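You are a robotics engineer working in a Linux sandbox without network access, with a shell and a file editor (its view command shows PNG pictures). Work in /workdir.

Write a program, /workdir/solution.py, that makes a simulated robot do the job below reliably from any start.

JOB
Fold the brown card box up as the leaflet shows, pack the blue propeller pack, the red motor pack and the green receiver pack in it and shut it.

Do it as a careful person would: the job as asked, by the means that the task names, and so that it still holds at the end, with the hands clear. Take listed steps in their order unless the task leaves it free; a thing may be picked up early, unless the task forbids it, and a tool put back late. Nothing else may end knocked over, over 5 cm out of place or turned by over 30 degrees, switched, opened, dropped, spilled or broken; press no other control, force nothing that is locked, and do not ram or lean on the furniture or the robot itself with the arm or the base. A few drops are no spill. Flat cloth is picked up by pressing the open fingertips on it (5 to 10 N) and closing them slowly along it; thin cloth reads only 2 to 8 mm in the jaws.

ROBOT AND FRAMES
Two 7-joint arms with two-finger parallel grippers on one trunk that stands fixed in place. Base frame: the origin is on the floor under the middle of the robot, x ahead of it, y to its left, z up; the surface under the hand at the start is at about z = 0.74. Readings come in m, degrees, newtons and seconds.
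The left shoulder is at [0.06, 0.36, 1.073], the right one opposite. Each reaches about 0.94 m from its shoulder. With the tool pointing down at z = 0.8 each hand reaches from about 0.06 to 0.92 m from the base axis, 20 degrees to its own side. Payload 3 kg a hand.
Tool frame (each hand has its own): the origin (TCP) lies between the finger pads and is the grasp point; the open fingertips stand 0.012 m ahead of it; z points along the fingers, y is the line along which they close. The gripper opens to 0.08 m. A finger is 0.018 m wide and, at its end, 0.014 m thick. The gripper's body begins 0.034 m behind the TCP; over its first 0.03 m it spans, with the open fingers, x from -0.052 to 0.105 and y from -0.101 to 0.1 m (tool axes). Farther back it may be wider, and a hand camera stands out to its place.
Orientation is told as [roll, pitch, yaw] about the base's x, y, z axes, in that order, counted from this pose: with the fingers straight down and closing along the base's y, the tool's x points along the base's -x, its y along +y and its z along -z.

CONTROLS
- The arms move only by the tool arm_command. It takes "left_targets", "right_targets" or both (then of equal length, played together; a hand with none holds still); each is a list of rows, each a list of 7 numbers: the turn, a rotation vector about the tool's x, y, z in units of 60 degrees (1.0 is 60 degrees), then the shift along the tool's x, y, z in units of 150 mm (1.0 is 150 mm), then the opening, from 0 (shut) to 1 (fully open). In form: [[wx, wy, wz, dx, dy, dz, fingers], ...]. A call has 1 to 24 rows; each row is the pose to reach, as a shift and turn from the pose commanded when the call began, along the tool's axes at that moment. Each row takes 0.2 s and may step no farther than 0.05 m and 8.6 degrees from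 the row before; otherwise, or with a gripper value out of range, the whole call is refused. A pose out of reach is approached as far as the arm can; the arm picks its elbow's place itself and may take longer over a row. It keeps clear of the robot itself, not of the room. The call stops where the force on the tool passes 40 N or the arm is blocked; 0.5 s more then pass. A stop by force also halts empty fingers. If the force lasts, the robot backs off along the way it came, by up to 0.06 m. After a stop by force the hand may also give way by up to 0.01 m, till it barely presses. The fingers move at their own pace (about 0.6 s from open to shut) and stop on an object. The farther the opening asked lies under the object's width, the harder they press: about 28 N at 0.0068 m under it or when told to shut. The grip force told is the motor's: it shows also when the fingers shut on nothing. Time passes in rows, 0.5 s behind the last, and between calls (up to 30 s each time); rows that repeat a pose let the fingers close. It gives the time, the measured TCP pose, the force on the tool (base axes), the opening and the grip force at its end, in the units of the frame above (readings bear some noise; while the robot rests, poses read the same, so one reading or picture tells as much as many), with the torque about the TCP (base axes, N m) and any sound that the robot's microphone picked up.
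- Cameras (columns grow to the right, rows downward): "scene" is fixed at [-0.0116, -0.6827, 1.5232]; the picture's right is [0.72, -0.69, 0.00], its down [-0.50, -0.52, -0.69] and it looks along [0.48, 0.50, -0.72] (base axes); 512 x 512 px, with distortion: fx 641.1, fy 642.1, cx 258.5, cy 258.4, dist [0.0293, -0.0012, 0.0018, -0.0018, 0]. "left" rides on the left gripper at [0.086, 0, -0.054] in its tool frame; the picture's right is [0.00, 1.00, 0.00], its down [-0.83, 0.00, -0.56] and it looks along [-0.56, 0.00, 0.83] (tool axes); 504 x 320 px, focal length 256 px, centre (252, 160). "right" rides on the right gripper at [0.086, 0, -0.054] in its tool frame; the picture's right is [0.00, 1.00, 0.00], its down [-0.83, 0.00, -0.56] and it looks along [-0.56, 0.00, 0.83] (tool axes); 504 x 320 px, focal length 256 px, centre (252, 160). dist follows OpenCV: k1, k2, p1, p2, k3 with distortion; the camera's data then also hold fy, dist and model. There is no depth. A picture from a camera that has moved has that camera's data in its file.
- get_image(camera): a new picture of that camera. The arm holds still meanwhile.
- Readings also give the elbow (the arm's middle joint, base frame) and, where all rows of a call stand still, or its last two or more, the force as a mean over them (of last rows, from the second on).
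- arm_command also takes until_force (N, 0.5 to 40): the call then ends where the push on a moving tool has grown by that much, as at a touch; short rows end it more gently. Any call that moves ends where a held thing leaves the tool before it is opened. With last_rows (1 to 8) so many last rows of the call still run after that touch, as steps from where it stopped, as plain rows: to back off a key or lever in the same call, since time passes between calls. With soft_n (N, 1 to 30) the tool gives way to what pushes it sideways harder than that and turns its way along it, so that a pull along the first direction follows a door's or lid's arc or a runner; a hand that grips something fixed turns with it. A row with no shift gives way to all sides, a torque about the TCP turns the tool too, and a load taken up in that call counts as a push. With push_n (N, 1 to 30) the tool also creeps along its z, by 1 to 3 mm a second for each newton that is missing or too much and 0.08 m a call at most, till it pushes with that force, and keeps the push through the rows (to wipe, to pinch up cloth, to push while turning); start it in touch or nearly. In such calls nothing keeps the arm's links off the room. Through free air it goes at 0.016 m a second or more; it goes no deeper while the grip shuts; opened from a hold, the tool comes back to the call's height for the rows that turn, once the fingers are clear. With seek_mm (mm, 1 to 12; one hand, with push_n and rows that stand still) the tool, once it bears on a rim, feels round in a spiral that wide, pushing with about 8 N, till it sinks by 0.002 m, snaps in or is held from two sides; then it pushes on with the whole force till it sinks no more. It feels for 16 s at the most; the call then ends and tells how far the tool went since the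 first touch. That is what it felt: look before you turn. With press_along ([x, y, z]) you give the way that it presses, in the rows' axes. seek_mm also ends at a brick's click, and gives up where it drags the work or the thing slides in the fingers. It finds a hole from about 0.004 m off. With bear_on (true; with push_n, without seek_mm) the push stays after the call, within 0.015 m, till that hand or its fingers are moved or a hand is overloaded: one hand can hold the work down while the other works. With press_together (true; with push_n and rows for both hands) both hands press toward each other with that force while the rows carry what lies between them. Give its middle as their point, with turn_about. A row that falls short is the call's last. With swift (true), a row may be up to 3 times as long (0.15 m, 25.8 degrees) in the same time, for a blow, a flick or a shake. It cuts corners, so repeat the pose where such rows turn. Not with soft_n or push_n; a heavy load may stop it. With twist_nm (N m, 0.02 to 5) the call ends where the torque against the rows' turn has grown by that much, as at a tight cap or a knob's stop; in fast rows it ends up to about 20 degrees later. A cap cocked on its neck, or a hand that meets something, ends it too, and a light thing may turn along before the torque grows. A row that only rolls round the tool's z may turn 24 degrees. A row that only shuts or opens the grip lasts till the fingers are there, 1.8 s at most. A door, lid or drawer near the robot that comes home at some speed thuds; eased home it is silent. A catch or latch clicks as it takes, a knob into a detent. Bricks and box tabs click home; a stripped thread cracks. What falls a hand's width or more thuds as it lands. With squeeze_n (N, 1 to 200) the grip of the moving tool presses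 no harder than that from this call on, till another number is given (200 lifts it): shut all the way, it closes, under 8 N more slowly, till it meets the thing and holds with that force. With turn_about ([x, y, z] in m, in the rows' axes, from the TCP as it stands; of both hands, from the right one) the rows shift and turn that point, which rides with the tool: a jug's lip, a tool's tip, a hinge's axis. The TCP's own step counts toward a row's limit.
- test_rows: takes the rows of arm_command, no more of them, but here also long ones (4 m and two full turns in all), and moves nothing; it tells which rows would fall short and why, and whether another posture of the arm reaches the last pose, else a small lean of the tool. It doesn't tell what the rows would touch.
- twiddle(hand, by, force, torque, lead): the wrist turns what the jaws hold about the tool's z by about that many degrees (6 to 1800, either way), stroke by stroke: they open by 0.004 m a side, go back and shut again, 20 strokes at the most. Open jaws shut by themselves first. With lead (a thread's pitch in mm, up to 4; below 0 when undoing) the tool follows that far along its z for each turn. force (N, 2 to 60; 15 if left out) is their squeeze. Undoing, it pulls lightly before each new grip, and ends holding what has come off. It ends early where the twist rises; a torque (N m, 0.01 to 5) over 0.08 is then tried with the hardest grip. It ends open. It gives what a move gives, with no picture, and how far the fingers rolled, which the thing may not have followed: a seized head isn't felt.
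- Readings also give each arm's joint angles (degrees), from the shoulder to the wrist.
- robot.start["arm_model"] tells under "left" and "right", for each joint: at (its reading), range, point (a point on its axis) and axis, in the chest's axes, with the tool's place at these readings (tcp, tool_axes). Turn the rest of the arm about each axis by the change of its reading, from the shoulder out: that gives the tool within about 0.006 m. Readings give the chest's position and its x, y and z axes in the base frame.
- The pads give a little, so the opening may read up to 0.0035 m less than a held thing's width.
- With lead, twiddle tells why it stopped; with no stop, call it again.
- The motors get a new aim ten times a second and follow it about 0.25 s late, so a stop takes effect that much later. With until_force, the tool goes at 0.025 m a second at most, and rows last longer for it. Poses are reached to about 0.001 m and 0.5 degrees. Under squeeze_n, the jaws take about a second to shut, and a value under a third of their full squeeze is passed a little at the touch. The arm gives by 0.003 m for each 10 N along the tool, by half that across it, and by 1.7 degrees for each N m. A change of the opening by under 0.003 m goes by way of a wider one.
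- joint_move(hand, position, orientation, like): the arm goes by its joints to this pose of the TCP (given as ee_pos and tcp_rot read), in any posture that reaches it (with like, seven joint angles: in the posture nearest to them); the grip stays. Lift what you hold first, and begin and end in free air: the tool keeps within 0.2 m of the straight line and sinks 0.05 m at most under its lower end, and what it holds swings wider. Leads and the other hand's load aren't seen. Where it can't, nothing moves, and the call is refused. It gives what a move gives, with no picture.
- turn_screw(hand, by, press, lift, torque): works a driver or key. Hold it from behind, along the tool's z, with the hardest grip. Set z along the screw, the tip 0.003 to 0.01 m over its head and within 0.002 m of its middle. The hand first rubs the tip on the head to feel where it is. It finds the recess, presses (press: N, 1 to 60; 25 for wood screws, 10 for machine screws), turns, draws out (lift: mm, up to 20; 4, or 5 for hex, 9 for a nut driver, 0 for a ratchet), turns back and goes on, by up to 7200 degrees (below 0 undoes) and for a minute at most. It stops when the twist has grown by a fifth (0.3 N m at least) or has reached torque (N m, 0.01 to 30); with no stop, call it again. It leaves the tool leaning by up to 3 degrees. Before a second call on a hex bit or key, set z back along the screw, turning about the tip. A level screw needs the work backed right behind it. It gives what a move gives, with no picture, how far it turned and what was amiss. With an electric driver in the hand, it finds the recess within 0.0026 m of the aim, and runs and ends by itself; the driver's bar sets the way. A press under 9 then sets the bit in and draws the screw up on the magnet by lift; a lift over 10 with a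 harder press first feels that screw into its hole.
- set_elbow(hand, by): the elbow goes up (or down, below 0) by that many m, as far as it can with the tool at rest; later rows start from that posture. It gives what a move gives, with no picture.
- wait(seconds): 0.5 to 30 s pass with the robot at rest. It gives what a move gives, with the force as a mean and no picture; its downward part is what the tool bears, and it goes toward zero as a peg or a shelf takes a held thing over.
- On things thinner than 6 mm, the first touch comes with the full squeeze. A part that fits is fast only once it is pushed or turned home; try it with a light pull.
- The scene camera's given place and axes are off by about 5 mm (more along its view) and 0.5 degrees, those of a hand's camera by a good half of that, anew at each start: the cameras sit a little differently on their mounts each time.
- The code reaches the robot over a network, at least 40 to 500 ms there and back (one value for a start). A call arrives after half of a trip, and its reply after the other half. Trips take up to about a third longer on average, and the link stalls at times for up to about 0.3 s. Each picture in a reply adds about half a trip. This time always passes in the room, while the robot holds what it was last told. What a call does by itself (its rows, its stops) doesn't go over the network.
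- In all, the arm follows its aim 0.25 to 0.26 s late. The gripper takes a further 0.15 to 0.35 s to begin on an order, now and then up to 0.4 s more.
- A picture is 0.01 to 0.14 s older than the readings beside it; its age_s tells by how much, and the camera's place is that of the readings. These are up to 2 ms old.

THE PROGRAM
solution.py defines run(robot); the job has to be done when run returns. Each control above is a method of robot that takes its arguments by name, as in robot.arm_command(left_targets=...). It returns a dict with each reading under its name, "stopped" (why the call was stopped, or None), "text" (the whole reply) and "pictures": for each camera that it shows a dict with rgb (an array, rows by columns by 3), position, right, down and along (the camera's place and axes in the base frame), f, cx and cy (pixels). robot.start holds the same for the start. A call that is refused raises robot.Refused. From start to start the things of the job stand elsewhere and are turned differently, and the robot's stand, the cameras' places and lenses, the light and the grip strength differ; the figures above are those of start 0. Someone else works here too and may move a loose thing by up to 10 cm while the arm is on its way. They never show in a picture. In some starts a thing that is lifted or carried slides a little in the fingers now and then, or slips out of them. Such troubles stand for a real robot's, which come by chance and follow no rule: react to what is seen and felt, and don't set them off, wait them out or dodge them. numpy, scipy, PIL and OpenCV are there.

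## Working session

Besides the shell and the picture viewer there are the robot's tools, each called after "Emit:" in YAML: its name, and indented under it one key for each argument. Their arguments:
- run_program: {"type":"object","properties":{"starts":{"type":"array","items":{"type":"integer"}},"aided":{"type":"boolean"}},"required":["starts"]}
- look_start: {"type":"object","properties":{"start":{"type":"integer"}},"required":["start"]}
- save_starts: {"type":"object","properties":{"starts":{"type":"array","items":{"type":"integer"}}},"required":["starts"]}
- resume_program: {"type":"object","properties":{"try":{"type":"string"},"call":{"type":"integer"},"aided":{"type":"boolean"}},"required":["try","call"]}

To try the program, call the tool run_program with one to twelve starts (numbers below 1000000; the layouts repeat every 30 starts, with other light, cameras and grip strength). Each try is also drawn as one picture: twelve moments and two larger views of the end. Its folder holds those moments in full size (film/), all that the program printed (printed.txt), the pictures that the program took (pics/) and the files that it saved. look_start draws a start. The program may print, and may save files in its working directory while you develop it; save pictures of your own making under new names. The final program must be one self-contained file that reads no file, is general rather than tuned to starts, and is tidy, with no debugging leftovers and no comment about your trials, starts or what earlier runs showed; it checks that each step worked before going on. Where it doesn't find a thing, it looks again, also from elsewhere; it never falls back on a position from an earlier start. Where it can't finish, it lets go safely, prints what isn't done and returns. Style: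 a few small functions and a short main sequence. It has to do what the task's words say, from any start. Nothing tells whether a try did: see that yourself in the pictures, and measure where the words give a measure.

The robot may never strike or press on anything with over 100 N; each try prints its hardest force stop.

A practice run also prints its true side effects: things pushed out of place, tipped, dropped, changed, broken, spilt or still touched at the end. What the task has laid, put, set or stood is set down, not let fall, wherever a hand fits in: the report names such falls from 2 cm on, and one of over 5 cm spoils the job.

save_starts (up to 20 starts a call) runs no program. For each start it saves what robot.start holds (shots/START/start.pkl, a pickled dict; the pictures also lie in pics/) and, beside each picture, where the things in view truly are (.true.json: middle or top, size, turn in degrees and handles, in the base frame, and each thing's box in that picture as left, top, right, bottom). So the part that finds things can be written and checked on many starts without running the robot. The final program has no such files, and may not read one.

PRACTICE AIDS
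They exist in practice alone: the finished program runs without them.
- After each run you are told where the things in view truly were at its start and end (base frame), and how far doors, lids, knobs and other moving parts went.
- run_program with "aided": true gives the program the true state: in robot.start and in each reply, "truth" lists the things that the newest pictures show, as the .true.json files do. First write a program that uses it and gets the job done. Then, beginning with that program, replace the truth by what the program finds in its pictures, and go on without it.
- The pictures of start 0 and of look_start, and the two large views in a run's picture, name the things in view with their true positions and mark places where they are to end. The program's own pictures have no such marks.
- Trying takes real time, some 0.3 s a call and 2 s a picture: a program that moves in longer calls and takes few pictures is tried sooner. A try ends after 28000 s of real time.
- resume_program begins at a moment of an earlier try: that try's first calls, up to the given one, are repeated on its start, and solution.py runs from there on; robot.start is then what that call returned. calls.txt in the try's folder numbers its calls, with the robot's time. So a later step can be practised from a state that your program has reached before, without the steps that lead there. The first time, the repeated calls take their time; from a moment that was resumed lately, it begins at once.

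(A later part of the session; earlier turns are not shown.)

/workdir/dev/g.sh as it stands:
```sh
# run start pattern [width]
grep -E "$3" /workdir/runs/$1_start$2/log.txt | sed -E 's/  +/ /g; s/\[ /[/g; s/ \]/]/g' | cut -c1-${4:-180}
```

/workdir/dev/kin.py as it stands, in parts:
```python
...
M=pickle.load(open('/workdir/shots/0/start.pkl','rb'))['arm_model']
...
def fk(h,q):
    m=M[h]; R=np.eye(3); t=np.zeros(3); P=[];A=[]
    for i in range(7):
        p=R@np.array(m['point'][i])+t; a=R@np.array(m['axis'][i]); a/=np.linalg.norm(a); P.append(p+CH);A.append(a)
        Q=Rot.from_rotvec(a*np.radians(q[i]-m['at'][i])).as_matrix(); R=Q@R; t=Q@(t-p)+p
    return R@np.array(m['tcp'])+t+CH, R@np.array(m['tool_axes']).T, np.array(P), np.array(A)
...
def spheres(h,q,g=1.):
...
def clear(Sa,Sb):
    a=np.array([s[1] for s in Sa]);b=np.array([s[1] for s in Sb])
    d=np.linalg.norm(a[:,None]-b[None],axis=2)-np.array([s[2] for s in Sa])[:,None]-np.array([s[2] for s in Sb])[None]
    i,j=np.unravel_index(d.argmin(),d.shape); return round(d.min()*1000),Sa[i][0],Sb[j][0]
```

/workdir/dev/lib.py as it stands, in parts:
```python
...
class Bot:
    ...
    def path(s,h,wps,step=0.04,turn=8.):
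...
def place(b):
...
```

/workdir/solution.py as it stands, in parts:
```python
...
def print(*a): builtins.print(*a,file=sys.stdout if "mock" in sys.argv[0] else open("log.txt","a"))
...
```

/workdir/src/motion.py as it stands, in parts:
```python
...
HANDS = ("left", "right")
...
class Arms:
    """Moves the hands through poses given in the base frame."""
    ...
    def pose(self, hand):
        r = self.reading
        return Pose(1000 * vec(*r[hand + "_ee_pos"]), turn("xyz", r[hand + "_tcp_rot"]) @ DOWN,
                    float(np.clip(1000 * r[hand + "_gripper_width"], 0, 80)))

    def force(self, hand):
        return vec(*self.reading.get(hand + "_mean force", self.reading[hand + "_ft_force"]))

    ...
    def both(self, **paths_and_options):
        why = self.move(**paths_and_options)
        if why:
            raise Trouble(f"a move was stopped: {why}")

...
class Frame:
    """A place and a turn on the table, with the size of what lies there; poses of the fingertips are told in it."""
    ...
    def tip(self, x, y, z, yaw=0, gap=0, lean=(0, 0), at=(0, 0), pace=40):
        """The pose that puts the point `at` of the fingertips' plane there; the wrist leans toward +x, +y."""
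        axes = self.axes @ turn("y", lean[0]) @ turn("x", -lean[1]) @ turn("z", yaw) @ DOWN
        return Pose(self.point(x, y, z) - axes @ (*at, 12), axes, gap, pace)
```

```bash
cd /workdir; cat dev/clr.py; cat dev/kin.py; grep -E "^\((16[5-9]|17[0-2])," runs/105_start16/joints.txt; grep -h "SEE" runs/105_start16/log.txt | sed -n 12,18p | cut -c1-200
```

```text
# smallest arm-arm clearances in logged runs, per function
import re,glob,sys
sys.path.insert(0,'dev')
from kin import *
best={}
for run in sys.argv[1:]:
  for d in sorted(glob.glob(f'runs/{run}_start*')):
    N={int(m[1]):m[2] for l in open(d+'/log.txt') if (m:=re.match(r'\[(\d+)\] (\w+:\d+)',l))}
    last=None
    for l in open(d+'/joints.txt'):
        n,L,R,meet,leant=eval(l)
        if n not in N or (N[n].startswith('lift_edge') and N[n]==last): continue
        last=N[n]
        c=clear(spheres('left',L),spheres('right',R)); best.setdefault(N[n],[]).append((c[0],c[1]+'-'+c[2],d[5:].replace('start',''),n,'MEET'*meet+'LEANT'*leant))
for k,v in sorted(best.items(),key=lambda kv:min(kv[1]))[:12]:
    v.sort(); print(k,'median',v[len(v)//2][0],*[' '.join(map(str,x))+';' for x in v[:4]])
import numpy as np, pickle
from scipy.spatial.transform import Rotation as Rot
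M=pickle.load(open('/workdir/shots/0/start.pkl','rb'))['arm_model']
CH=np.array([0,0,1.073])
def fk(h,q):
    m=M[h]; R=np.eye(3); t=np.zeros(3); P=[];A=[]
    for i in range(7):
        p=R@np.array(m['point'][i])+t; a=R@np.array(m['axis'][i]); a/=np.linalg.norm(a); P.append(p+CH);A.append(a)
        Q=Rot.from_rotvec(a*np.radians(q[i]-m['at'][i])).as_matrix(); R=Q@R; t=Q@(t-p)+p
    return R@np.array(m['tcp'])+t+CH, R@np.array(m['tool_axes']).T, np.array(P), np.array(A)
def ik(h,p,R,q0=None,it=60):
    m=M[h]; q=np.array(m['at'] if q0 is None else q0,float); lo,hi=np.array(m['range']).T
    for _ in range(it):
        x,Q,P,A=fk(h,q)
        e=np.r_[p-x,0.3*Rot.from_matrix(R@Q.T).as_rotvec()]
        J=np.vstack([np.cross(A,x-P).T,0.3*A.T]); Ji=J.T@np.linalg.inv(J@J.T+1e-4*np.eye(6))
        n=np.zeros(7); n[2]=-np.radians(q[2]-10)*0.2; n[4]=-np.radians(q[4])*0.1
        d=Ji@e+(np.eye(7)-Ji@J)@n; d*=min(1,0.3/max(abs(d).max(),1e-9))
        q=np.clip(q+np.degrees(d),lo,hi)
        if np.linalg.norm(e)<2e-4 and abs(d).max()<2e-3: break
    return q,np.linalg.norm(e)
def spheres(h,q,g=1.):
    x,R,P,A=fk(h,q); S=[]
    def add(n,pts,r): S.extend((n,p,r) for p in pts)
    L=lambda a,b,n: np.linspace(a,b,n)
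    T=lambda *v: x+R@np.array(v)/1000
    for z in(-46,-70,-90):
        for xx in(-18,18): add('hand',L(T(xx,-90,z),T(xx,90,z),9),0.013)
    add('cam',[T(86,0,-56)],0.02); add('cam',L(T(30,0,-90),T(80,0,-62),4),0.008)
    add('plug',[T(-38,0,-95),T(-38,0,-70)],0.017)
    for s in(-1,1):
        add('finger',L(T(0,s*(7+40*g),4),T(0,s*(16+40*g),-30),4),0.009)
    add('l7',L(T(0,0,-115),T(0,0,-255),6),0.046); add('l7',[T(0,-60,-128),T(0,60,-128)],0.028)
    W=P[5]; a=A[5]*(-1 if h=='left' else 1)
    add('l6',L(W,T(0,0,-207),3),0.05); add('l6',L(W,W+a*0.08,3),0.05)
    E=P[3]; u=(W-E)/np.linalg.norm(W-E); u=A[4]*np.sign(A[4]@u)
    add('l5',L(W+a*0.095,W+a*0.07-u*0.16,5),0.04); add('l5',L(W-u*0.17,W-u*0.36,5),0.06)
    add('elbow',L(E-A[3]*0.06,E+A[3]*0.06,3),0.06)
    return S
def clear(Sa,Sb):
    a=np.array([s[1] for s in Sa]);b=np.array([s[1] for s in Sb])
    d=np.linalg.norm(a[:,None]-b[None],axis=2)-np.array([s[2] for s in Sa])[:,None]-np.array([s[2] for s in Sb])[None]
    i,j=np.unravel_index(d.argmin(),d.shape); return round(d.min()*1000),Sa[i][0],Sb[j][0]
(165, [61.1, 23.4, -14.8, 151.2, 29.2, 8.7, -72.7], [47.9, 22.4, -0.4, 148.7, 77.9, 6.7, -118.6], False, False)
(166, [61.5, 23.4, -15.1, 151.1, 29.0, 8.9, -72.3], [47.9, 22.4, -0.4, 148.7, 77.9, 6.7, -118.6], False, False)
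(167, [26.7, 15.0, 18.7, 153.7, 45.8, 5.3, -92.0], [47.9, 22.4, -0.4, 148.7, 77.9, 6.7, -118.6], False, False)
(168, [49.5, 20.3, -5.8, 153.8, 29.1, 5.9, -75.8], [47.9, 22.4, -0.4, 148.7, 77.9, 6.7, -118.6], False, False)
(169, [26.6, 12.8, 20.5, 152.7, 44.4, 7.5, -88.5], [47.9, 22.4, -0.3, 148.7, 77.9, 6.7, -118.6], False, False)
(170, [-23.5, 42.0, 69.7, 150.5, 42.3, -13.0, -101.9], [47.9, 22.4, -0.3, 148.6, 77.9, 6.7, -118.6], False, True)
(171, [24.0, 0.1, 15.1, 156.6, 0.2, 23.1, -52.2], [47.9, 22.4, -0.3, 148.7, 77.9, 6.7, -118.6], False, False)
(172, [27.3, 11.7, 14.3, 126.1, 14.6, 61.5, 32.8], [16.5, -7.4, -5.1, 149.2, 4.4, 61.6, 8.6], False, False)
SEE[79] box True 0.86 [366.4 -90.9  -0.7] err [ 0.3  0.1 -0.2] G[235 339] R[220 264] B[164 300]
SEE[100] box True 0.87 [366.  -90.5  -1.1] err [ 0.4  0.1 -0.1] G[233 340] R[219 265] B[162 301]
SEE[110] box True 0.91 [365.3 -90.3  -1. ] err [ 0.4  0.4 -0.2] fs64/64 G[234 340] R[220 265] B[163 300]
SEE[120] box True 0.98 [364.9 -90.6  -1. ] err [-0.   0.1 -0.2] ns67 G[234 340] R[220 265] B[163 300]
SEE[128] box True 0.99 [364.8 -90.7  -1.1] err [ 0.1 -0.  -0.2] nfe90/90 G[234 340] R[220 265] B[163 301]
SEE[137] box True 0.94 [364.8 -90.6  -1.1] err [ 0.2  0.3 -0.1] ffe90/90 G[234 340] R[220 265] B[163 301]
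SEE[145] box True 0.95 [364.8 -91.   -1.1] err [ 0.2  0.3 -0.1] nbe89/89 G[234 341] R[220 266] B[163 301]
```

```bash
cd /workdir; grep -h -A2 -E "stopped in row.*" runs/10[0-5]_*/log.txt | grep -A1 -E "[rl]F\[ *-?[0-9]+ +-?[0-9]+ +[123][0-9]\].*stopped in row" | sed -E 's/  +/ /g' | cut -c1-230 | head -50; grep -n "138" runs/105_start26/calls.txt | head
```

```text
[189] lock_front:374 L[-0.2 70.7 34.8] g34.6/2 F[2 0 0] rF[ 0 0 11] b[1 0 0]-0 fs=86 ns=89 iw=70 wt=61 FW=90 ['stopped in row 10 (left hand): the held thing left the tool; the commanded pose is now the measured one']
[190] lock_front:374 L[-1.3 71.8 13.8] g35.9/1 F[ 1 -2 1] R[ 1.1 -83.2 43.6] g27.5/0 F[-4 0 37] b[1 0 0]-0 fs=89 nbe=87 ns=92 iw=76 wt=72 FW=88 
--
[114] lift_edge:258 L[ 0.4 207.2 0.4] g0.0/0 F[-1 0 5] rF[-3 -1 31] b[-1 0 -1]-0 fs=60 nbe=95 ns=63 ['stopped in row 4 (left hand): the force on the tool passed its limit at 40 N (the readings are from after the stop); the command
[115] lift_edge:258 L[ 0.3 207.4 0.6] g0.0/0 F[ 0 0 -1] R[ 2.6 -15.5 5.8] g80.4/0 F[-2 -4 29] b[-1 0 -1]-0 fs=60 nbe=95 ns=63 
--
[138] lift_edge:279 L[ -0.4 206.6 0.7] g13.2/2 F[ 1 -1 -1] rF[-1 0 31] b[ 0 -1 0]-0 fs=62 ns=62 ['stopped in row 4 (left hand): the force on the tool passed its limit at 40 N (the readings are from after the stop); the commanded p
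[139] lift_edge:279 L[ -0.1 204.3 0.7] g0.1/0 F[-1 2 4] R[ -1.2 -25.9 4.8] g79.8/0 F[1 0 2] b[-1 -1 0]-0 fs=62 ns=62 
76:76 138.9 s arm_command
138:138 305.3 s arm_command
```

```bash
cd /workdir; grep -l -E "^\[114\] lift_edge:258.*stopped" runs/10*/log.txt; grep -l -E "^\[189\] lock_front:374.*stopped" runs/10*/log.txt; ls -la --time-style=full-iso old | tail -12; grep -l ARM_GIVE -r old runs/10*_start*/ 2>/dev/null | head; ls runs/105_start26; grep -h -A1 -E "[rl]F\[ *-?[0-9]+ +-?[0-9]+ +[123][0-9]\].*stopped" runs/09*/log.txt | sed -E 's/  +/ /g' | cut -c1-230 | head -40
```

```text
runs/102_start8/log.txt
runs/102_start1/log.txt
total 36
drwxr-xr-x  6 agent agent  4096 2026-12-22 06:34:29.896254608 +0000 .
drwxr-xr-x 10 agent agent  4096 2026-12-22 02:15:49.128425585 +0000 ..
-rw-r--r--  1 agent agent 11912 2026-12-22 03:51:35.242705436 +0000 main_v2.py
drwxr-xr-x  2 agent agent  4096 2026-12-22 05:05:47.726009463 +0000 src_102
drwxr-xr-x  2 agent agent  4096 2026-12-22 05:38:21.741734067 +0000 src_103
drwxr-xr-x  2 agent agent  4096 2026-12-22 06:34:29.905582014 +0000 src_105
drwxr-xr-x  2 agent agent  4096 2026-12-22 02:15:49.140764594 +0000 src_v1
old/src_105/motion.py
old/src_103/motion.py
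runs/103_start1/solution.py
runs/103_start10/solution.py
runs/103_start11/solution.py
runs/103_start12/solution.py
runs/103_start13/solution.py
runs/103_start14/solution.py
runs/103_start15/solution.py
runs/103_start16/solution.py
calls.txt
film
film.png
joints.txt
log.txt
pics
printed.txt
solution.py
state.txt
views.jsonl
[23] lock_front:815 L[-1.7 78.4 11.6] g18.6/9 F[ 1 -4 0] rF[-1 -1 20] b[1 0 0]1 iw=114 wt=54 lfe=90 fw=90 rfe=90 lbe=92 rbe=93 ls=87 rs=87 ['stopped in row 3 (left hand): the held thing left the tool; the commanded pose is now the
[24] lock_front:815 L[-0.3 75.9 13.5] g26.4/0 F[-1 -1 0] R[ 2.1 -80.4 44. ] g22.9/0 F[ 0 0 24] b[ 1 -1 0]1 iw=104 wt=55 lfe=90 fw=88 rfe=90 lbe=94 rbe=94 ls=90 rs=90 
--
[10] lock_front:345 L[ 0.7 83.7 9.7] g25.1/0 F[-4 4 19] rF[-1 -1 20] b[1 2 0]1 iw=95 wt=73 lfe=90 fw=89 rfe=90 lbe=88 rbe=88 ls=91 rs=91 ['stopped in row 5 (left hand): the held thing left the tool; the commanded pose is now the m
[11] lock_front:345 L[ 2.1 84.8 9.7] g10.7/3 F[-4 9 20] R[ 4. -80.4 44.5] g23.8/0 F[ 3 -1 26] b[2 2 0]-0 iw=107 wt=72 lfe=90 fw=90 rfe=90 lbe=89 rbe=90 ls=92 rs=92 
--
[8] lock_front:341 L[-0.3 85.7 12.2] g13.3/2 F[-1 3 1] rF[-1 -3 14] b[0 5 0]1 iw=119 wt=54 lfe=90 fw=90 rfe=90 lbe=83 rbe=85 ls=88 rs=88 ['stopped in row 12 (left hand): the held thing left the tool; the commanded pose is now the 
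[9] lock_front:341 L[-0. 85.2 12.4] g14.3/4 F[-1 5 0] R[ 1.8 -81.7 47.7] g34.5/0 F[ 0 -2 19] b[0 5 0]1 iw=119 wt=54 lfe=90 fw=90 rfe=90 lbe=84 rbe=86 ls=90 rs=89 
--
[11] lock_front:346 L[ 0.2 85.3 12.6] g13.7/2 F[0 6 0] rF[-1 0 24] b[1 4 0]1 iw=120 wt=54 lfe=90 fw=90 rfe=90 lbe=87 rbe=91 ls=92 rs=90 ['stopped in row 4 (left hand): the held thing left the tool; the commanded pose is now the me
[12] lock_front:346 L[ 0.5 85.5 12.4] g11.6/2 F[0 0 0] R[ 4. -81.2 47.3] g26.1/0 F[0 1 5] b[1 3 0]1 iw=121 wt=56 lfe=90 fw=90 rfe=90 lbe=89 rbe=93 ls=92 rs=90 ['stopped in row 2 (left hand): the held thing left the tool; the comma
--
[8] lock_front:341 L[-0.4 86.3 11.9] g25.8/4 F[0 2 0] rF[-1 -3 14] b[ 0 11 0]1 iw=109 wt=50 lfe=90 fw=89 rfe=90 lbe=74 rbe=76 ls=87 rs=87 ['stopped in row 12 (left hand): the held thing left the tool; the commanded pose is now the
[9] lock_front:341 L[ 0.7 87.4 12. ] g14.4/7 F[-1 9 1] R[ 2.2 -82.7 47.8] g34.2/0 F[ 1 -4 19] b[1 7 0]-0 iw=119 wt=53 lfe=90 fw=90 rfe=90 lbe=80 rbe=82 ls=89 rs=88 
```

```bash
cd /workdir; bash dev/g.sh 102 1 "^\[(18[4-9]|19[0-2])\]" 260; sed -n '/def play/,/return why/p' old/src_102/motion.py; grep -h -B1 -A1 -E "stopped in row" runs/10[3-5]_*/log.txt | sed -E 's/  +/ /g; s/\[ /[/g; s/ [a-zA-Z]+=-?[0-9]+//g; s/stopped in //; s/the force on the tool passed its limit at/limit/; s/\(the readings.*//; s/; the commanded.*//' | grep -v "set_down\|pick" | grep -B1 -A1 -E "F\[-?[0-9]+ -?[0-9]+ [123][0-9]\].*row" | cut -c1-200 | head -60
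```

```text
[184] hold_sides:351 R[-0.2 -83.1 46.6] g27.7/0 F[-6 1 27] b[-1 0 0]-0 fs=84 ns=90 iw=17 wt=5 FW=48 
[185] hold_sides:355 R[-0.2 -83.7 45.8] g27.5/0 F[-7 -1 31] b[0 0 0]-0 fs=85 ns=90 iw=17 wt=5 FW=48 
[186] hold_sides:355 R[-0.2 -83.7 45.3] g26.9/0 F[-7 -2 33] b[0 0 0]-0 fs=85 ns=90 iw=17 wt=5 FW=48 
[187] lock_front:370 L[-1.3 131.6 90.6] g59.8/0 F[0 1 0] rF[-7 -2 33] b[0 0 0]-0 fs=86 ns=91 iw=20 wt=7 FW=80 
[188] lock_front:371 L[-2. 68.2 56.1] g60.0/1 F[1 -2 3] rF[-6 -2 31] b[0 0 0]-0 fs=86 ns=91 iw=44 wt=49 FW=90 
[189] lock_front:374 L[-0.2 70.7 34.8] g34.6/2 F[2 0 0] rF[0 0 11] b[1 0 0]-0 fs=86 ns=89 iw=70 wt=61 FW=90 ['stopped in row 10 (left hand): the held thing left the tool; the commanded pose is now the measured one']
[190] lock_front:374 L[-1.3 71.8 13.8] g35.9/1 F[1 -2 1] R[1.1 -83.2 43.6] g27.5/0 F[-4 0 37] b[1 0 0]-0 fs=89 nbe=87 ns=92 iw=76 wt=72 FW=88 
[191] lock_front:374 L[-1.2 83.7 13.4] g8.6/40 F[3 -3 1] rF[-4 -1 37] b[1 1 0]-0 fs=89 nbe=86 ns=92 iw=111 wt=69 FW=90 
[192] lock_front:380 L[-1. 83.4 11.9] g9.9/1 F[0 -2 0] R[1.4 -83.5 43.6] g27.3/0 F[-3 -3 34] b[1 1 0]-0 fs=89 nbe=87 ns=92 iw=112 wt=67 FW=90 
    def play(self, paths, limits):
        """Sends one call of rows and tells why it was stopped, if it was."""
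        rows = {hand + "_targets": [self.row(hand, pose) for pose in path] for hand, path in paths.items()}
        self.reading = self.robot.arm_command(**rows, **limits)
        self.aim.update({hand: path[-1] for hand, path in paths.items()})
        self.clicks += self.reading["text"].count("click")
        why = self.reading["stopped"] or ("out of reach" if "out of reach" in self.reading["text"] else None)
        for hand in HANDS:
            pose, aim = self.pose(hand), self.aim[hand]
            astray = np.linalg.norm(self.force(hand)) < 1.8 and np.linalg.norm(pose.place - aim.place) > 1.8
            if why or astray:
                self.aim[hand] = pose._replace(gap=aim.gap)
        return why
[159] lock_front:393 L[1.2 82.4 18. ] g15.6/20 F[-5 4 17] R[2.3 -83.8 45.1] g23.3/0 F[0 0 11] b[0 3 -1]-0 
[160] lock_front:393 L[2.2 84.8 11.1] g9.5/12 F[0 2 15] R[2.1 -84.4 46.1] g23.4/0 F[0 0 8] b[1 2 0]-0 ['heard: click, click', 'row 7 (left hand): the held thing left the tool
[161] lock_front:393 L[-0.3 84.2 9.8] g9.7/3 F[1 1 1] R[1.6 -84.4 45.9] g23.9/0 F[1 0 6] b[0 1 0]1 
--
[181] lock_front:393 L[1.5 84.8 10. ] g10.2/6 F[-1 2 14] R[1. -84. 45.] g24.0/0 F[1 -1 11] b[1 2 0]-1 
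[182] lock_front:393 L[1.1 85.9 9.8] g9.1/37 F[-1 6 25] R[0.7 -85.1 46.3] g24.5/0 F[0 -2 19] b[1 3 0]0 ['row 3 (left hand): limit 40 N 
[183] lock_front:393 L[0.6 86.2 11.1] g9.1/37 F[0 0 0] R[-0.2 -84.9 49.2] g24.4/0 F[0 0 0] b[1 3 2]0 t1 
--
[166] lock_front:393 L[0.7 81.1 17.9] g17.8/18 F[-6 3 28] R[0.4 -84.5 46.2] g23.5/0 F[2 -1 4] b[0 2 0]-0 
[167] lock_front:393 L[1.2 84.4 8.8] g10.0/2 F[-2 0 20] R[0.4 -84.4 47. ] g24.1/0 F[1 0 5] b[0 1 0]-0 ['heard: click, click', 'row 6 (left hand): the held thing left the tool
[168] lock_front:393 L[0.7 85.1 8.6] g9.9/1 F[2 0 4] R[0.5 -84.6 46.6] g24.1/0 F[-1 0 6] b[0 1 0]-0 
--
[137] lift_edge:279 L[-0.3 207.8 0.7] g0.0/19 F[0 1 2] rF[1 1 29] b[0 -1 0]-0 
[138] lift_edge:279 L[-0.4 206.6 0.7] g13.2/2 F[1 -1 -1] rF[-1 0 31] b[0 -1 0]-0 ['row 4 (left hand): limit 40 N 
[139] lift_edge:279 L[-0.1 204.3 0.7] g0.1/0 F[-1 2 4] R[-1.2 -25.9 4.8] g79.8/0 F[1 0 2] b[-1 -1 0]-0 
```

```bash
cd /workdir; cat > src/t10.py <<'EOF'

def run(robot):
    import builtins
    arms=Arms(robot); F=Frame(0,0,0)
    def show(t):
        r=arms.reading
        builtins.print(t,*[f"{h[0]} z{arms.pose(h).place[2]-752:.1f} F{arms.force(h)[2]:.0f}" for h in HANDS],(r['stopped'] or '')[:230])
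    Z=lambda g=1.0:[0,0,0,0,0,0,g]
    def raw(t,**kw):
        arms.reading=robot.arm_command(**kw); show(t)
    def setup():
        arms.aim={h:arms.pose(h) for h in HANDS}
        arms.both(left=[F.tip(350,330,40,0,80)],right=[F.tip(350,-330,40,0,80)],rest=2)
        arms.both(left=[F.tip(350,330,8,0,80,pace=10)],right=[F.tip(350,-330,3,0,80,pace=10),F.tip(350,-330,-8,0,80,pace=2)],rest=3); show('setup')
    down=lambda n,s:[[0,0,0,0,0,s*(k+1)/150,1.0] for k in range(n)]
    setup()
    raw('until',left_targets=down(12,2),until_force=8)
    raw('left zero',left_targets=[Z()]*4)
    raw('right zero',right_targets=[Z()]*4)
    setup()
    raw('until both',left_targets=down(12,2),right_targets=[Z()]*12,until_force=8)
    raw('both zero',left_targets=[Z()]*4,right_targets=[Z()]*4)
    setup()
    raw('40',left_targets=down(16,2))
    raw('left zero',left_targets=[Z()]*4)
    raw('right zero',right_targets=[Z()]*4)
    setup()
    raw('40 both',left_targets=down(16,2),right_targets=[Z()]*16)
    raw('both zero',left_targets=[Z()]*4,right_targets=[Z()]*4)
    setup()
    raw('40',left_targets=down(16,2))
    raw('both zero',left_targets=[Z()]*4,right_targets=[Z()]*4)
    arms.aim={h:arms.pose(h) for h in HANDS}
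    arms.both(left=[F.tip(350,330,80,0,80)],right=[F.tip(350,-330,80,0,80)],rest=2)
EOF
cat src/motion.py src/t10.py > solution.py; grep -h "truly" -r runs/105_start8/printed.txt | head -1
```

```text
(no output)
```

Emit:
run_program:
  starts: [9]
  aided: true

```text
start 9: the program ran to its end; ended at 60 s after 24 calls; force stops 1, the hardest at 40 N; side effects: none; picture: runs/106_start9/film.png
truly, at the start (base frame, m): brown card box middle [0.502, -0.188, 0.741], turned -177.0 degrees; blue propeller pack middle [0.666, 0.072, 0.749], turned 75.0 degrees; brown card box inside top [0.502, -0.19, 0.743], turned -177.0 degrees; red motor pack middle [0.398, 0.059, 0.75], turned 99.0 degrees; green receiver pack middle [0.561, 0.085, 0.748], turned -19.0 degrees; box leaflet middle [0.749, -0.27, 0.873], turned -90.0 degrees; brown card box left back ear middle [0.605, -0.294, 0.741], turned to 0.0 degrees (shut 90.0, open 0.0); brown card box back wall middle [0.508, -0.3, 0.741], turned to -0.0 degrees (shut 90.0, open 0.0); brown card box left side middle [0.599, -0.183, 0.741], turned to -0.0 degrees (shut 90.0, open 0.0); brown card box left lid wing middle [0.601, -0.405, 0.741], turned to 0.0 degrees (shut 90.0, open 0.0); brown card box inner wall middle [0.492, -0.019, 0.741], turned to 0.0 degrees (shut 90.0, open 0.0); brown card box lid middle [0.515, -0.407, 0.741], turned to 0.0 degrees (shut 90.0, open 0.0); label carton middle [0.783, -0.325, 1.249], turned -94.0 degrees; brown card box wall top middle [0.494, -0.047, 0.741], turned to -0.0 degrees (shut 90.0, open 0.0); brown card box left front ear middle [0.592, -0.07, 0.741], turned to -0.0 degrees (shut 90.0, open 0.0); brown card box front wall middle [0.495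, -0.076, 0.741], turned to -0.0 degrees (shut 90.0, open 0.0)
truly, at the end (base frame, m): brown card box middle [0.502, -0.188, 0.741], turned -177.0 degrees; blue propeller pack middle [0.666, 0.072, 0.749], turned 75.0 degrees; green receiver pack middle [0.561, 0.085, 0.748], turned -19.0 degrees; brown card box right back ear middle [0.411, -0.305, 0.741], turned to 0.0 degrees (shut 90.0, open 0.0); brown card box right lid wing middle [0.428, -0.415, 0.741], turned to 0.0 degrees (shut 90.0, open 0.0); brown card box right side middle [0.405, -0.194, 0.741], turned to -0.0 degrees (shut 90.0, open 0.0); brown card box back wall middle [0.508, -0.3, 0.741], turned to -0.0 degrees (shut 90.0, open 0.0); brown card box lid middle [0.515, -0.407, 0.741], turned to 0.0 degrees (shut 90.0, open 0.0); brown card box lid flap middle [0.52, -0.509, 0.741], turned to 0.0 degrees (shut 90.0, open 0.0); brown card box right front ear middle [0.398, -0.082, 0.741], turned to -0.0 degrees (shut 90.0, open 0.0); brown card box left back ear middle [0.605, -0.294, 0.741], turned to 0.0 degrees (shut 90.0, open 0.0); brown card box left lid wing middle [0.601, -0.405, 0.741], turned to 0.0 degrees (shut 90.0, open 0.0); brown card box left side middle [0.599, -0.183, 0.741], turned to -0.0 degrees (shut 90.0, open 0.0); brown card box front wall middle [0.495, -0.076, 0.741], turned to -0.0 degrees (shut 90.0, open 0.0); brown card box wall top middle [0.494, -0.047, 0.741], turned to -0.0 degrees (shut 90.0, open 0.0); brown card box inner wall middle [0.492, -0.019, 0.741], turned to 0.0 degrees (shut 90.0, open 0.0)
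truly, parts that move: brown card box left back ear turns from 90 (shut) to 0 (open) degrees: 0 at the start, 0 to 0 on the way, 0 at the end; brown card box back wall turns from 90 (shut) to 0 (open) degrees: -0 at the start, -0 to -0 on the way, -0 at the end; brown card box left side turns from 90 (shut) to 0 (open) degrees: -0 at the start, -0 to -0 on the way, -0 at the end; brown card box left lid wing turns from 90 (shut) to 0 (open) degrees: 0 at the start, 0 to 0 on the way, 0 at the end; brown card box inner wall turns from 90 (shut) to 0 (open) degrees: 0 at the start, 0 to 0 on the way, 0 at the end; brown card box lid turns from 90 (shut) to 0 (open) degrees: 0 at the start, 0 to 0 on the way, 0 at the end; brown card box wall top turns from 90 (shut) to 0 (open) degrees: -0 at the start, -0 to -0 on the way, -0 at the end; brown card box left front ear turns from 90 (shut) to 0 (open) degrees: -0 at the start, -0 to -0 on the way, -0 at the end
setup l z8.0 F-0 r z0.5 F20 
until l z-15.5 F-0 r z0.5 F22 
left zero l z-15.4 F-0 r z0.5 F21 
right zero l z-15.4 F0 r z0.5 F21 
setup l z7.6 F0 r z0.3 F24 
until both l z-16.2 F1 r z0.3 F24 
both zero l z-16.1 F-0 r z0.3 F24 
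setup l z9.3 F0 r z0.4 F24 
40 l z-22.6 F-0 r z0.4 F26 
left zero l z-22.5 F-0 r z0.4 F24 
right zero l z-22.5 F-0 r z0.4 F24 
setup l z7.4 F-0 r z0.1 F28 
40 both l z-23.7 F0 r z0.1 F28 
both zero l z-23.7 F0 r z0.1 F29 
setup l z6.3 F-0 r z0.3 F25 
40 l z-26.6 F0 r z0.3 F25 
both zero l z-26.6 F0 r z0.3 F25
```

```bash
cd /workdir; sed -i 's/F.tip(350,330,/F.tip(480,175,/g; s/F.tip(350,-330,/F.tip(330,-330,/g' src/t10.py; cat src/motion.py src/t10.py > solution.py
```

```text
(no output)
```

Emit:
run_program:
  starts: [9]
  aided: true

```text
start 9: the program ran to its end; ended at 56 s after 23 calls; force stops 3, the hardest at 41 N; side effects: none; picture: runs/107_start9/film.png
truly, at the start (base frame, m): brown card box middle [0.502, -0.188, 0.741], turned -177.0 degrees; blue propeller pack middle [0.666, 0.072, 0.749], turned 75.0 degrees; brown card box inside top [0.502, -0.19, 0.743], turned -177.0 degrees; red motor pack middle [0.398, 0.059, 0.75], turned 99.0 degrees; green receiver pack middle [0.561, 0.085, 0.748], turned -19.0 degrees; box leaflet middle [0.749, -0.27, 0.873], turned -90.0 degrees; brown card box left back ear middle [0.605, -0.294, 0.741], turned to 0.0 degrees (shut 90.0, open 0.0); brown card box back wall middle [0.508, -0.3, 0.741], turned to -0.0 degrees (shut 90.0, open 0.0); brown card box left side middle [0.599, -0.183, 0.741], turned to -0.0 degrees (shut 90.0, open 0.0); brown card box left lid wing middle [0.601, -0.405, 0.741], turned to 0.0 degrees (shut 90.0, open 0.0); brown card box inner wall middle [0.492, -0.019, 0.741], turned to 0.0 degrees (shut 90.0, open 0.0); brown card box lid middle [0.515, -0.407, 0.741], turned to 0.0 degrees (shut 90.0, open 0.0); label carton middle [0.783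, -0.325, 1.249], turned -94.0 degrees; brown card box wall top middle [0.494, -0.047, 0.741], turned to -0.0 degrees (shut 90.0, open 0.0); brown card box left front ear middle [0.592, -0.07, 0.741], turned to -0.0 degrees (shut 90.0, open 0.0); brown card box front wall middle [0.495, -0.076, 0.741], turned to -0.0 degrees (shut 90.0, open 0.0)
truly, at the end (base frame, m): brown card box middle [0.502, -0.188, 0.741], turned -177.0 degrees; blue propeller pack middle [0.666, 0.072, 0.749], turned 75.0 degrees; red motor pack middle [0.398, 0.059, 0.75], turned 99.0 degrees; green receiver pack middle [0.561, 0.085, 0.748], turned -19.0 degrees; brown card box right back ear middle [0.411, -0.305, 0.741], turned to 0.0 degrees (shut 90.0, open 0.0); brown card box right lid wing middle [0.428, -0.415, 0.741], turned to 0.0 degrees (shut 90.0, open 0.0); brown card box right side middle [0.405, -0.194, 0.741], turned to -0.0 degrees (shut 90.0, open 0.0); brown card box back wall middle [0.508, -0.3, 0.741], turned to -0.0 degrees (shut 90.0, open 0.0); brown card box inner wall middle [0.492, -0.019, 0.741], turned to 0.0 degrees (shut 90.0, open 0.0); brown card box lid middle [0.515, -0.407, 0.741], turned to 0.0 degrees (shut 90.0, open 0.0); brown card box wall top middle [0.494, -0.047, 0.741], turned to -0.0 degrees (shut 90.0, open 0.0); brown card box front wall middle [0.495, -0.076, 0.741], turned to -0.0 degrees (shut 90.0, open 0.0); brown card box right front ear middle [0.398, -0.082, 0.741], turned to -0.0 degrees (shut 90.0, open 0.0); brown card box lid flap middle [0.52, -0.509, 0.741], turned to 0.0 degrees (shut 90.0, open 0.0); brown card box left front ear middle [0.592, -0.07, 0.741], turned to -0.0 degrees (shut 90.0, open 0.0); brown card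 box left back ear middle [0.605, -0.294, 0.741], turned to 0.0 degrees (shut 90.0, open 0.0)
truly, parts that move: brown card box left back ear turns from 90 (shut) to 0 (open) degrees: 0 at the start, 0 to 0 on the way, 0 at the end; brown card box back wall turns from 90 (shut) to 0 (open) degrees: -0 at the start, -0 to -0 on the way, -0 at the end; brown card box left side turns from 90 (shut) to 0 (open) degrees: -0 at the start, -0 to -0 on the way, -0 at the end; brown card box left lid wing turns from 90 (shut) to 0 (open) degrees: 0 at the start, 0 to 0 on the way, 0 at the end; brown card box inner wall turns from 90 (shut) to 0 (open) degrees: 0 at the start, 0 to 0 on the way, 0 at the end; brown card box lid turns from 90 (shut) to 0 (open) degrees: 0 at the start, 0 to 0 on the way, 0 at the end; brown card box wall top turns from 90 (shut) to 0 (open) degrees: -0 at the start, -0 to -0 on the way, -0 at the end; brown card box left front ear turns from 90 (shut) to 0 (open) degrees: -0 at the start, -0 to -0 on the way, -0 at the end
setup l z8.0 F-0 r z-6.1 F-0 
until l z0.3 F2 r z-6.1 F0 stopped in row 6 (left hand): the force on the tool changed by as much as was asked; the commanded pose now lies on the row's line, as far along as the tool got
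left zero l z0.4 F0 r z-6.1 F0 
right zero l z0.4 F0 r z-6.1 F0 
setup l z8.4 F-0 r z-7.8 F0 
until both l z0.2 F1 r z-7.8 F0 stopped in row 7 (left hand): the force on the tool changed by as much as was asked; the commanded pose now lies on the row's line, as far along as the tool got
both zero l z0.4 F0 r z-7.8 F0 
setup l z9.4 F-0 r z-6.5 F0 
40 l z-2.0 F0 r z-6.4 F-0 stopped in row 15 (left hand): the force on the tool passed its limit at 41 N (the readings are from after the stop); the commanded pose is now the measured one
left zero l z-1.7 F1 r z-6.2 F0 
right zero l z-1.7 F1 r z-6.2 F-0 
setup l z8.0 F-0 r z-6.5 F-0 
40 both l z-1.1 F2 r z-7.0 F1 stopped in row 14 (left hand): the force on the tool passed its limit at 40 N (the readings are from after the stop); the commanded pose is now the measured one
both zero l z-1.9 F1 r z-6.7 F-0 
setup l z9.0 F0 r z-8.4 F0 
40 l z-1.6 F1 r z-8.3 F0 stopped in row 14 (left hand): the force on the tool passed its limit at 40 N (the readings are from after the stop); the commanded pose is now the measured one
both zero l z-1.3 F1 r z-8.4 F-0
```

```bash
cd /workdir; sed -i 's/F.tip(330,-330,/F.tip(356,-330,/g' src/t10.py; cat src/motion.py src/t10.py > solution.py
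```

```text
(no output)
```

Emit:
run_program:
  starts: [9]
  aided: true

```text
start 9: the program ran to its end; ended at 57 s after 26 calls; force stops 6, the hardest at 44 N; side effects: none; picture: runs/108_start9/film.png
truly, at the start (base frame, m): brown card box middle [0.502, -0.188, 0.741], turned -177.0 degrees; blue propeller pack middle [0.666, 0.072, 0.749], turned 75.0 degrees; brown card box inside top [0.502, -0.19, 0.743], turned -177.0 degrees; red motor pack middle [0.398, 0.059, 0.75], turned 99.0 degrees; green receiver pack middle [0.561, 0.085, 0.748], turned -19.0 degrees; box leaflet middle [0.749, -0.27, 0.873], turned -90.0 degrees; brown card box left back ear middle [0.605, -0.294, 0.741], turned to 0.0 degrees (shut 90.0, open 0.0); brown card box back wall middle [0.508, -0.3, 0.741], turned to -0.0 degrees (shut 90.0, open 0.0); brown card box left side middle [0.599, -0.183, 0.741], turned to -0.0 degrees (shut 90.0, open 0.0); brown card box left lid wing middle [0.601, -0.405, 0.741], turned to 0.0 degrees (shut 90.0, open 0.0); brown card box inner wall middle [0.492, -0.019, 0.741], turned to 0.0 degrees (shut 90.0, open 0.0); brown card box lid middle [0.515, -0.407, 0.741], turned to 0.0 degrees (shut 90.0, open 0.0); label carton middle [0.783, -0.325, 1.249], turned -94.0 degrees; brown card box wall top middle [0.494, -0.047, 0.741], turned to -0.0 degrees (shut 90.0, open 0.0); brown card box left front ear middle [0.592, -0.07, 0.741], turned to -0.0 degrees (shut 90.0, open 0.0); brown card box front wall middle [0.495, -0.076, 0.741], turned to -0.0 degrees (shut 90.0, open 0.0)
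truly, at the end (base frame, m): brown card box middle [0.502, -0.188, 0.741], turned -177.0 degrees; blue propeller pack middle [0.666, 0.072, 0.749], turned 75.0 degrees; red motor pack middle [0.398, 0.059, 0.75], turned 99.0 degrees; green receiver pack middle [0.561, 0.085, 0.748], turned -19.0 degrees; brown card box right back ear middle [0.411, -0.305, 0.741], turned to 0.0 degrees (shut 90.0, open 0.0); brown card box right lid wing middle [0.428, -0.415, 0.741], turned to 0.0 degrees (shut 90.0, open 0.0); brown card box right side middle [0.405, -0.194, 0.741], turned to -0.0 degrees (shut 90.0, open 0.0); brown card box back wall middle [0.508, -0.3, 0.741], turned to -0.0 degrees (shut 90.0, open 0.0); brown card box lid middle [0.515, -0.407, 0.741], turned to 0.0 degrees (shut 90.0, open 0.0); brown card box inner wall middle [0.492, -0.019, 0.741], turned to 0.0 degrees (shut 90.0, open 0.0); brown card box wall top middle [0.494, -0.047, 0.741], turned to -0.0 degrees (shut 90.0, open 0.0); brown card box lid flap middle [0.52, -0.509, 0.741], turned to 0.0 degrees (shut 90.0, open 0.0); brown card box left back ear middle [0.605, -0.294, 0.741], turned to 0.0 degrees (shut 90.0, open 0.0); brown card box right front ear middle [0.398, -0.082, 0.741], turned to -0.0 degrees (shut 90.0, open 0.0); brown card box front wall middle [0.495, -0.076, 0.741], turned to -0.0 degrees (shut 90.0, open 0.0); brown card box left lid wing middle [0.601, -0.405, 0.741], turned to 0.0 degrees (shut 90.0, open 0.0)
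truly, parts that move: brown card box left back ear turns from 90 (shut) to 0 (open) degrees: 0 at the start, 0 to 0 on the way, 0 at the end; brown card box back wall turns from 90 (shut) to 0 (open) degrees: -0 at the start, -0 to -0 on the way, -0 at the end; brown card box left side turns from 90 (shut) to 0 (open) degrees: -0 at the start, -0 to -0 on the way, -0 at the end; brown card box left lid wing turns from 90 (shut) to 0 (open) degrees: 0 at the start, 0 to 0 on the way, 0 at the end; brown card box inner wall turns from 90 (shut) to 0 (open) degrees: 0 at the start, 0 to 0 on the way, 0 at the end; brown card box lid turns from 90 (shut) to 0 (open) degrees: 0 at the start, 0 to 0 on the way, 0 at the end; brown card box wall top turns from 90 (shut) to 0 (open) degrees: -0 at the start, -0 to -0 on the way, -0 at the end; brown card box left front ear turns from 90 (shut) to 0 (open) degrees: -0 at the start, -0 to -0 on the way, -0 at the end
setup l z8.9 F0 r z0.3 F24 
until l z0.4 F-0 r z0.3 F0 stopped in row 6 (left hand): the force on the tool changed by as much as was asked; the commanded pose now lies on the row's line, as far along as the tool got
left zero l z0.4 F0 r z0.3 F0 
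right zero l z0.4 F0 r z0.3 F0 
setup l z7.5 F-0 r z0.4 F26 
until both l z0.2 F0 r z0.5 F6 stopped in row 6 (left hand): the force on the tool changed by as much as was asked; the commanded pose now lies on the row's line, as far along as the tool got
both zero l z0.3 F0 r z0.5 F-0 
setup l z8.1 F0 r z0.3 F28 
40 l z-1.9 F2 r z0.3 F8 stopped in row 14 (left hand): the force on the tool passed its limit at 41 N (the readings are from after the stop); the commanded pose is now the measured one
left zero l z-1.6 F1 r z0.2 F5 
right zero l z-1.6 F1 r z0.2 F5 
setup l z7.4 F-0 r z0.5 F29 
40 both l z-1.3 F1 r z0.1 F19 stopped in row 13 (left hand): the force on the tool passed its limit at 40 N (the readings are from after the stop); the commanded pose is now the measured one
both zero l z-1.6 F1 r z0.2 F5 
setup l z7.3 F-0 r z0.2 F29 
40 l z-1.4 F1 r z0.7 F1 stopped in row 13 (left hand): the force on the tool passed its limit at 44 N (the readings are from after the stop); the commanded pose is now the measured one
both zero l z-1.6 F0 r z1.1 F-0
```

```bash
cd /workdir; python3 dev/clr.py 105; python3 - <<'EOF'
import sys; sys.path.insert(0,'dev')
from kin import *
np.set_printoptions(precision=3,suppress=True)
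print(M['left']['range'])
for L in ([26.6, 12.8, 20.5, 152.7, 44.4, 7.5, -88.5],[-23.5, 42.0, 69.7, 150.5, 42.3, -13.0, -101.9]):
    x,R,P,A=fk('left',L); print(x,P[[1,3,5]]); print(clear(spheres('left',L),spheres('right',[47.9, 22.4, -0.3, 148.6, 77.9, 6.7, -118.6])))
x,R,P,A=fk('right',[47.9, 22.4, -0.3, 148.6, 77.9, 6.7, -118.6]); print(x,P[[1,3,5]])
EOF
for d in runs/105_* runs/104_*; do n=$(grep -E "raise_front:3(55|56)" $d/log.txt | head -1 | grep -oE "^\[[0-9]+" | tr -d '['); echo $d $(grep SEE $d/log.txt | sed -n 12p | grep -oE "\[[ 0-9.-]+\] err" ) $(grep -E "^\($n," $d/joints.txt | cut -d']' -f1); done
```

```text
pin:226 median 63 -2 l7-l5 105_24 219 ; -1 l7-l5 105_24 218 ; -1 l7-l5 105_24 220 ; 0 l7-l5 105_9 199 ;
raise_front:355 median 22 0 l5-l5 105_18 149 ; 2 l5-l5 105_16 170 LEANT; 6 l6-l5 105_23 128 ; 9 l6-l5 105_24 166 ;
raise_front:354 median 43 0 l5-l5 105_2 136 ; 2 l5-l5 105_23 127 ; 3 l5-l5 105_15 224 ; 5 l5-l5 105_16 169 ;
lift_edge:274 median 44 1 l5-l5 105_2 124 ; 17 l6-l5 105_23 20 ; 18 l6-l5 105_11 21 ; 18 l7-l6 105_15 257 ;
lift_edge:279 median 44 1 l5-l5 105_2 125 ; 16 l6-l5 105_23 21 ; 18 l7-l6 105_15 258 ; 19 l6-l5 105_11 22 ;
travel:210 median 84 2 l5-l5 105_18 121 ; 17 l7-l5 105_11 18 ; 18 l7-l6 105_15 253 ; 21 l6-l5 105_2 22 ;
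pin:222 median 74 2 l7-l5 105_24 216 ; 2 l7-l5 105_9 197 ; 6 l7-l5 105_11 175 ; 9 l7-l5 105_2 179 ;
tuck_flap:510 median 11 5 finger-hand 105_11 305 ; 8 finger-hand 105_29 384 ; 9 finger-hand 105_16 350 ; 10 finger-hand 105_1 378 ;
lift_edge:281 median 46 9 l5-l5 105_18 146 ; 10 l5-l5 105_16 167 ; 10 l5-l5 105_2 134 ; 10 l5-l5 105_23 125 ;
crack:291 median 52 12 l5-l5 105_2 135 ; 29 l5-l6 105_23 126 ; 30 l6-l5 105_23 32 ; 31 l5-l6 105_16 168 ;
raise_back:467 median 21 13 l6-hand 105_2 245 ; 15 l6-hand 105_15 338 ; 15 l6-hand 105_26 289 ; 17 l6-hand 105_16 283 ;
roll_front:387 median 21 16 l6-l6 105_1 206 ; 18 l6-l6 105_15 233 ; 19 l6-l6 105_16 178 ; 20 l6-l6 105_23 136 ;
[[-164.0, 164.0], [-99.0, 99.0], [-164.0, 164.0], [6.0, 174.0], [-164.0, 164.0], [-33.0, 179.0], [-209.0, 119.0]]
[0.369 0.066 0.816] [[0.06  0.36  1.073]
 [0.177 0.269 1.364]
 [0.282 0.119 1.016]]
(5, 'l5', 'l5')
[ 0.367 -0.003  0.832] [[0.06  0.36  1.073]
 [0.304 0.382 1.289]
 [0.283 0.106 1.01 ]]
(2, 'l5', 'l5')
[ 0.366 -0.118  0.756] [[ 0.06  -0.36   1.073]
 [ 0.192 -0.214  1.334]
 [ 0.288 -0.11   0.967]]
runs/105_start1 [ 418. -164.6 -3. ] err (198, [-11.7, 41.0, 53.8, 140.3, 1.4, -6.1, -64.4
runs/105_start11 [462.1 -22.7 -2.3] err (132, [-32.6, 37.2, 61.7, 144.0, 29.2, 4.6, -101.5
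runs/105_start15 [ 366.3 -245.2 -0.5] err (225, [-23.3, 40.9, 68.1, 152.0, 33.4, -13.0, -93.9
runs/105_start16 [366.4 -90.9 -0.7] err (170, [-23.5, 42.0, 69.7, 150.5, 42.3, -13.0, -101.9
runs/105_start18 [365.2 -89.8 -1.4] err (149, [-23.6, 41.7, 69.0, 150.9, 39.5, -12.8, -99.8
runs/105_start2 [413.4 -36.5 -1.7] err (137, [23.0, 14.9, 15.6, 142.6, 88.5, 24.5, -137.7
runs/105_start23 [365.3 -77.6 -1.3] err (128, [-26.6, 42.2, 70.9, 152.0, 42.3, -13.1, -103.4
runs/105_start24 [ 462.8 -168.3 -1.8] err (166, [2.5, 37.2, 45.7, 126.8, 43.7, 4.7, -98.7
runs/105_start26 [ 410.4 -159.4 -1.7] err (175, [-2.0, 40.1, 54.2, 134.1, 36.8, -5.3, -91.1
runs/105_start29 [ 422.7 -206.1 -0.2] err (183, [-8.8, 41.3, 52.2, 138.5, 3.2, -6.2, -64.3
runs/105_start8 [ 414.2 -103.6 -1.8] err (131, [-19.8, 39.9, 60.3, 144.4, 22.1, -5.3, -86.2
runs/105_start9 [ 465.5 -190.5 -1.8] err (147, [-1.9, 43.6, 47.7, 126.5, 9.5, 1.1, -70.0
runs/104_start0 [ 414.6 -150.5 -1.5] err (148, [-9.7, 40.5, 54.8, 139.4, 15.5, -6.0, -75.5
runs/104_start12 [363.2 -89.4 -0.7] err (169, [-23.8, 41.1, 67.8, 152.4, 30.9, -13.1, -92.0
runs/104_start17 [ 463.6 -151.8 -1.7] err (133, [-8.6, 41.7, 51.0, 132.0, 12.3, 0.4, -75.0
runs/104_start18 [364.4 -90.7 -1.6] err (150, [-23.2, 40.7, 66.7, 152.5, 27.0, -12.8, -88.9
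runs/104_start20 [462.9 -65.8 -2. ] err (147, [-22.7, 36.9, 58.4, 139.7, 36.4, 3.5, -102.8
runs/104_start21 [ 511.5 -111.9 -1.6] err (142, [-15.9, 43.7, 51.1, 129.0, 5.3, 6.5, -75.1
runs/104_start22 [ 461.5 -155.5 -0.4] err (132, [-8.8, 42.1, 50.4, 132.7, 3.6, -0.9, -65.7
runs/104_start24 [ 463.9 -167. -1.6] err (164, [4.0, 36.2, 44.1, 126.2, 48.2, 6.0, -101.9
runs/104_start25 [ 464.6 -182.3 -0.6] err (153, [-4.1, 43.5, 48.6, 128.5, 5.2, -0.2, -66.1
runs/104_start26 [ 414.6 -150.8 -1.8] err (147, [-7.1, 39.0, 56.1, 136.7, 37.8, -3.8, -94.0
runs/104_start28 [ 458.9 -167.8 -0.7] err (133, [-7.3, 43.4, 49.5, 131.3, -1.3, -1.5, -61.4
runs/104_start29 [ 437.7 -220.2 6.7] err (208, [-10.0, 40.9, 52.3, 139.1, 0.2, -5.8, -62.7
```

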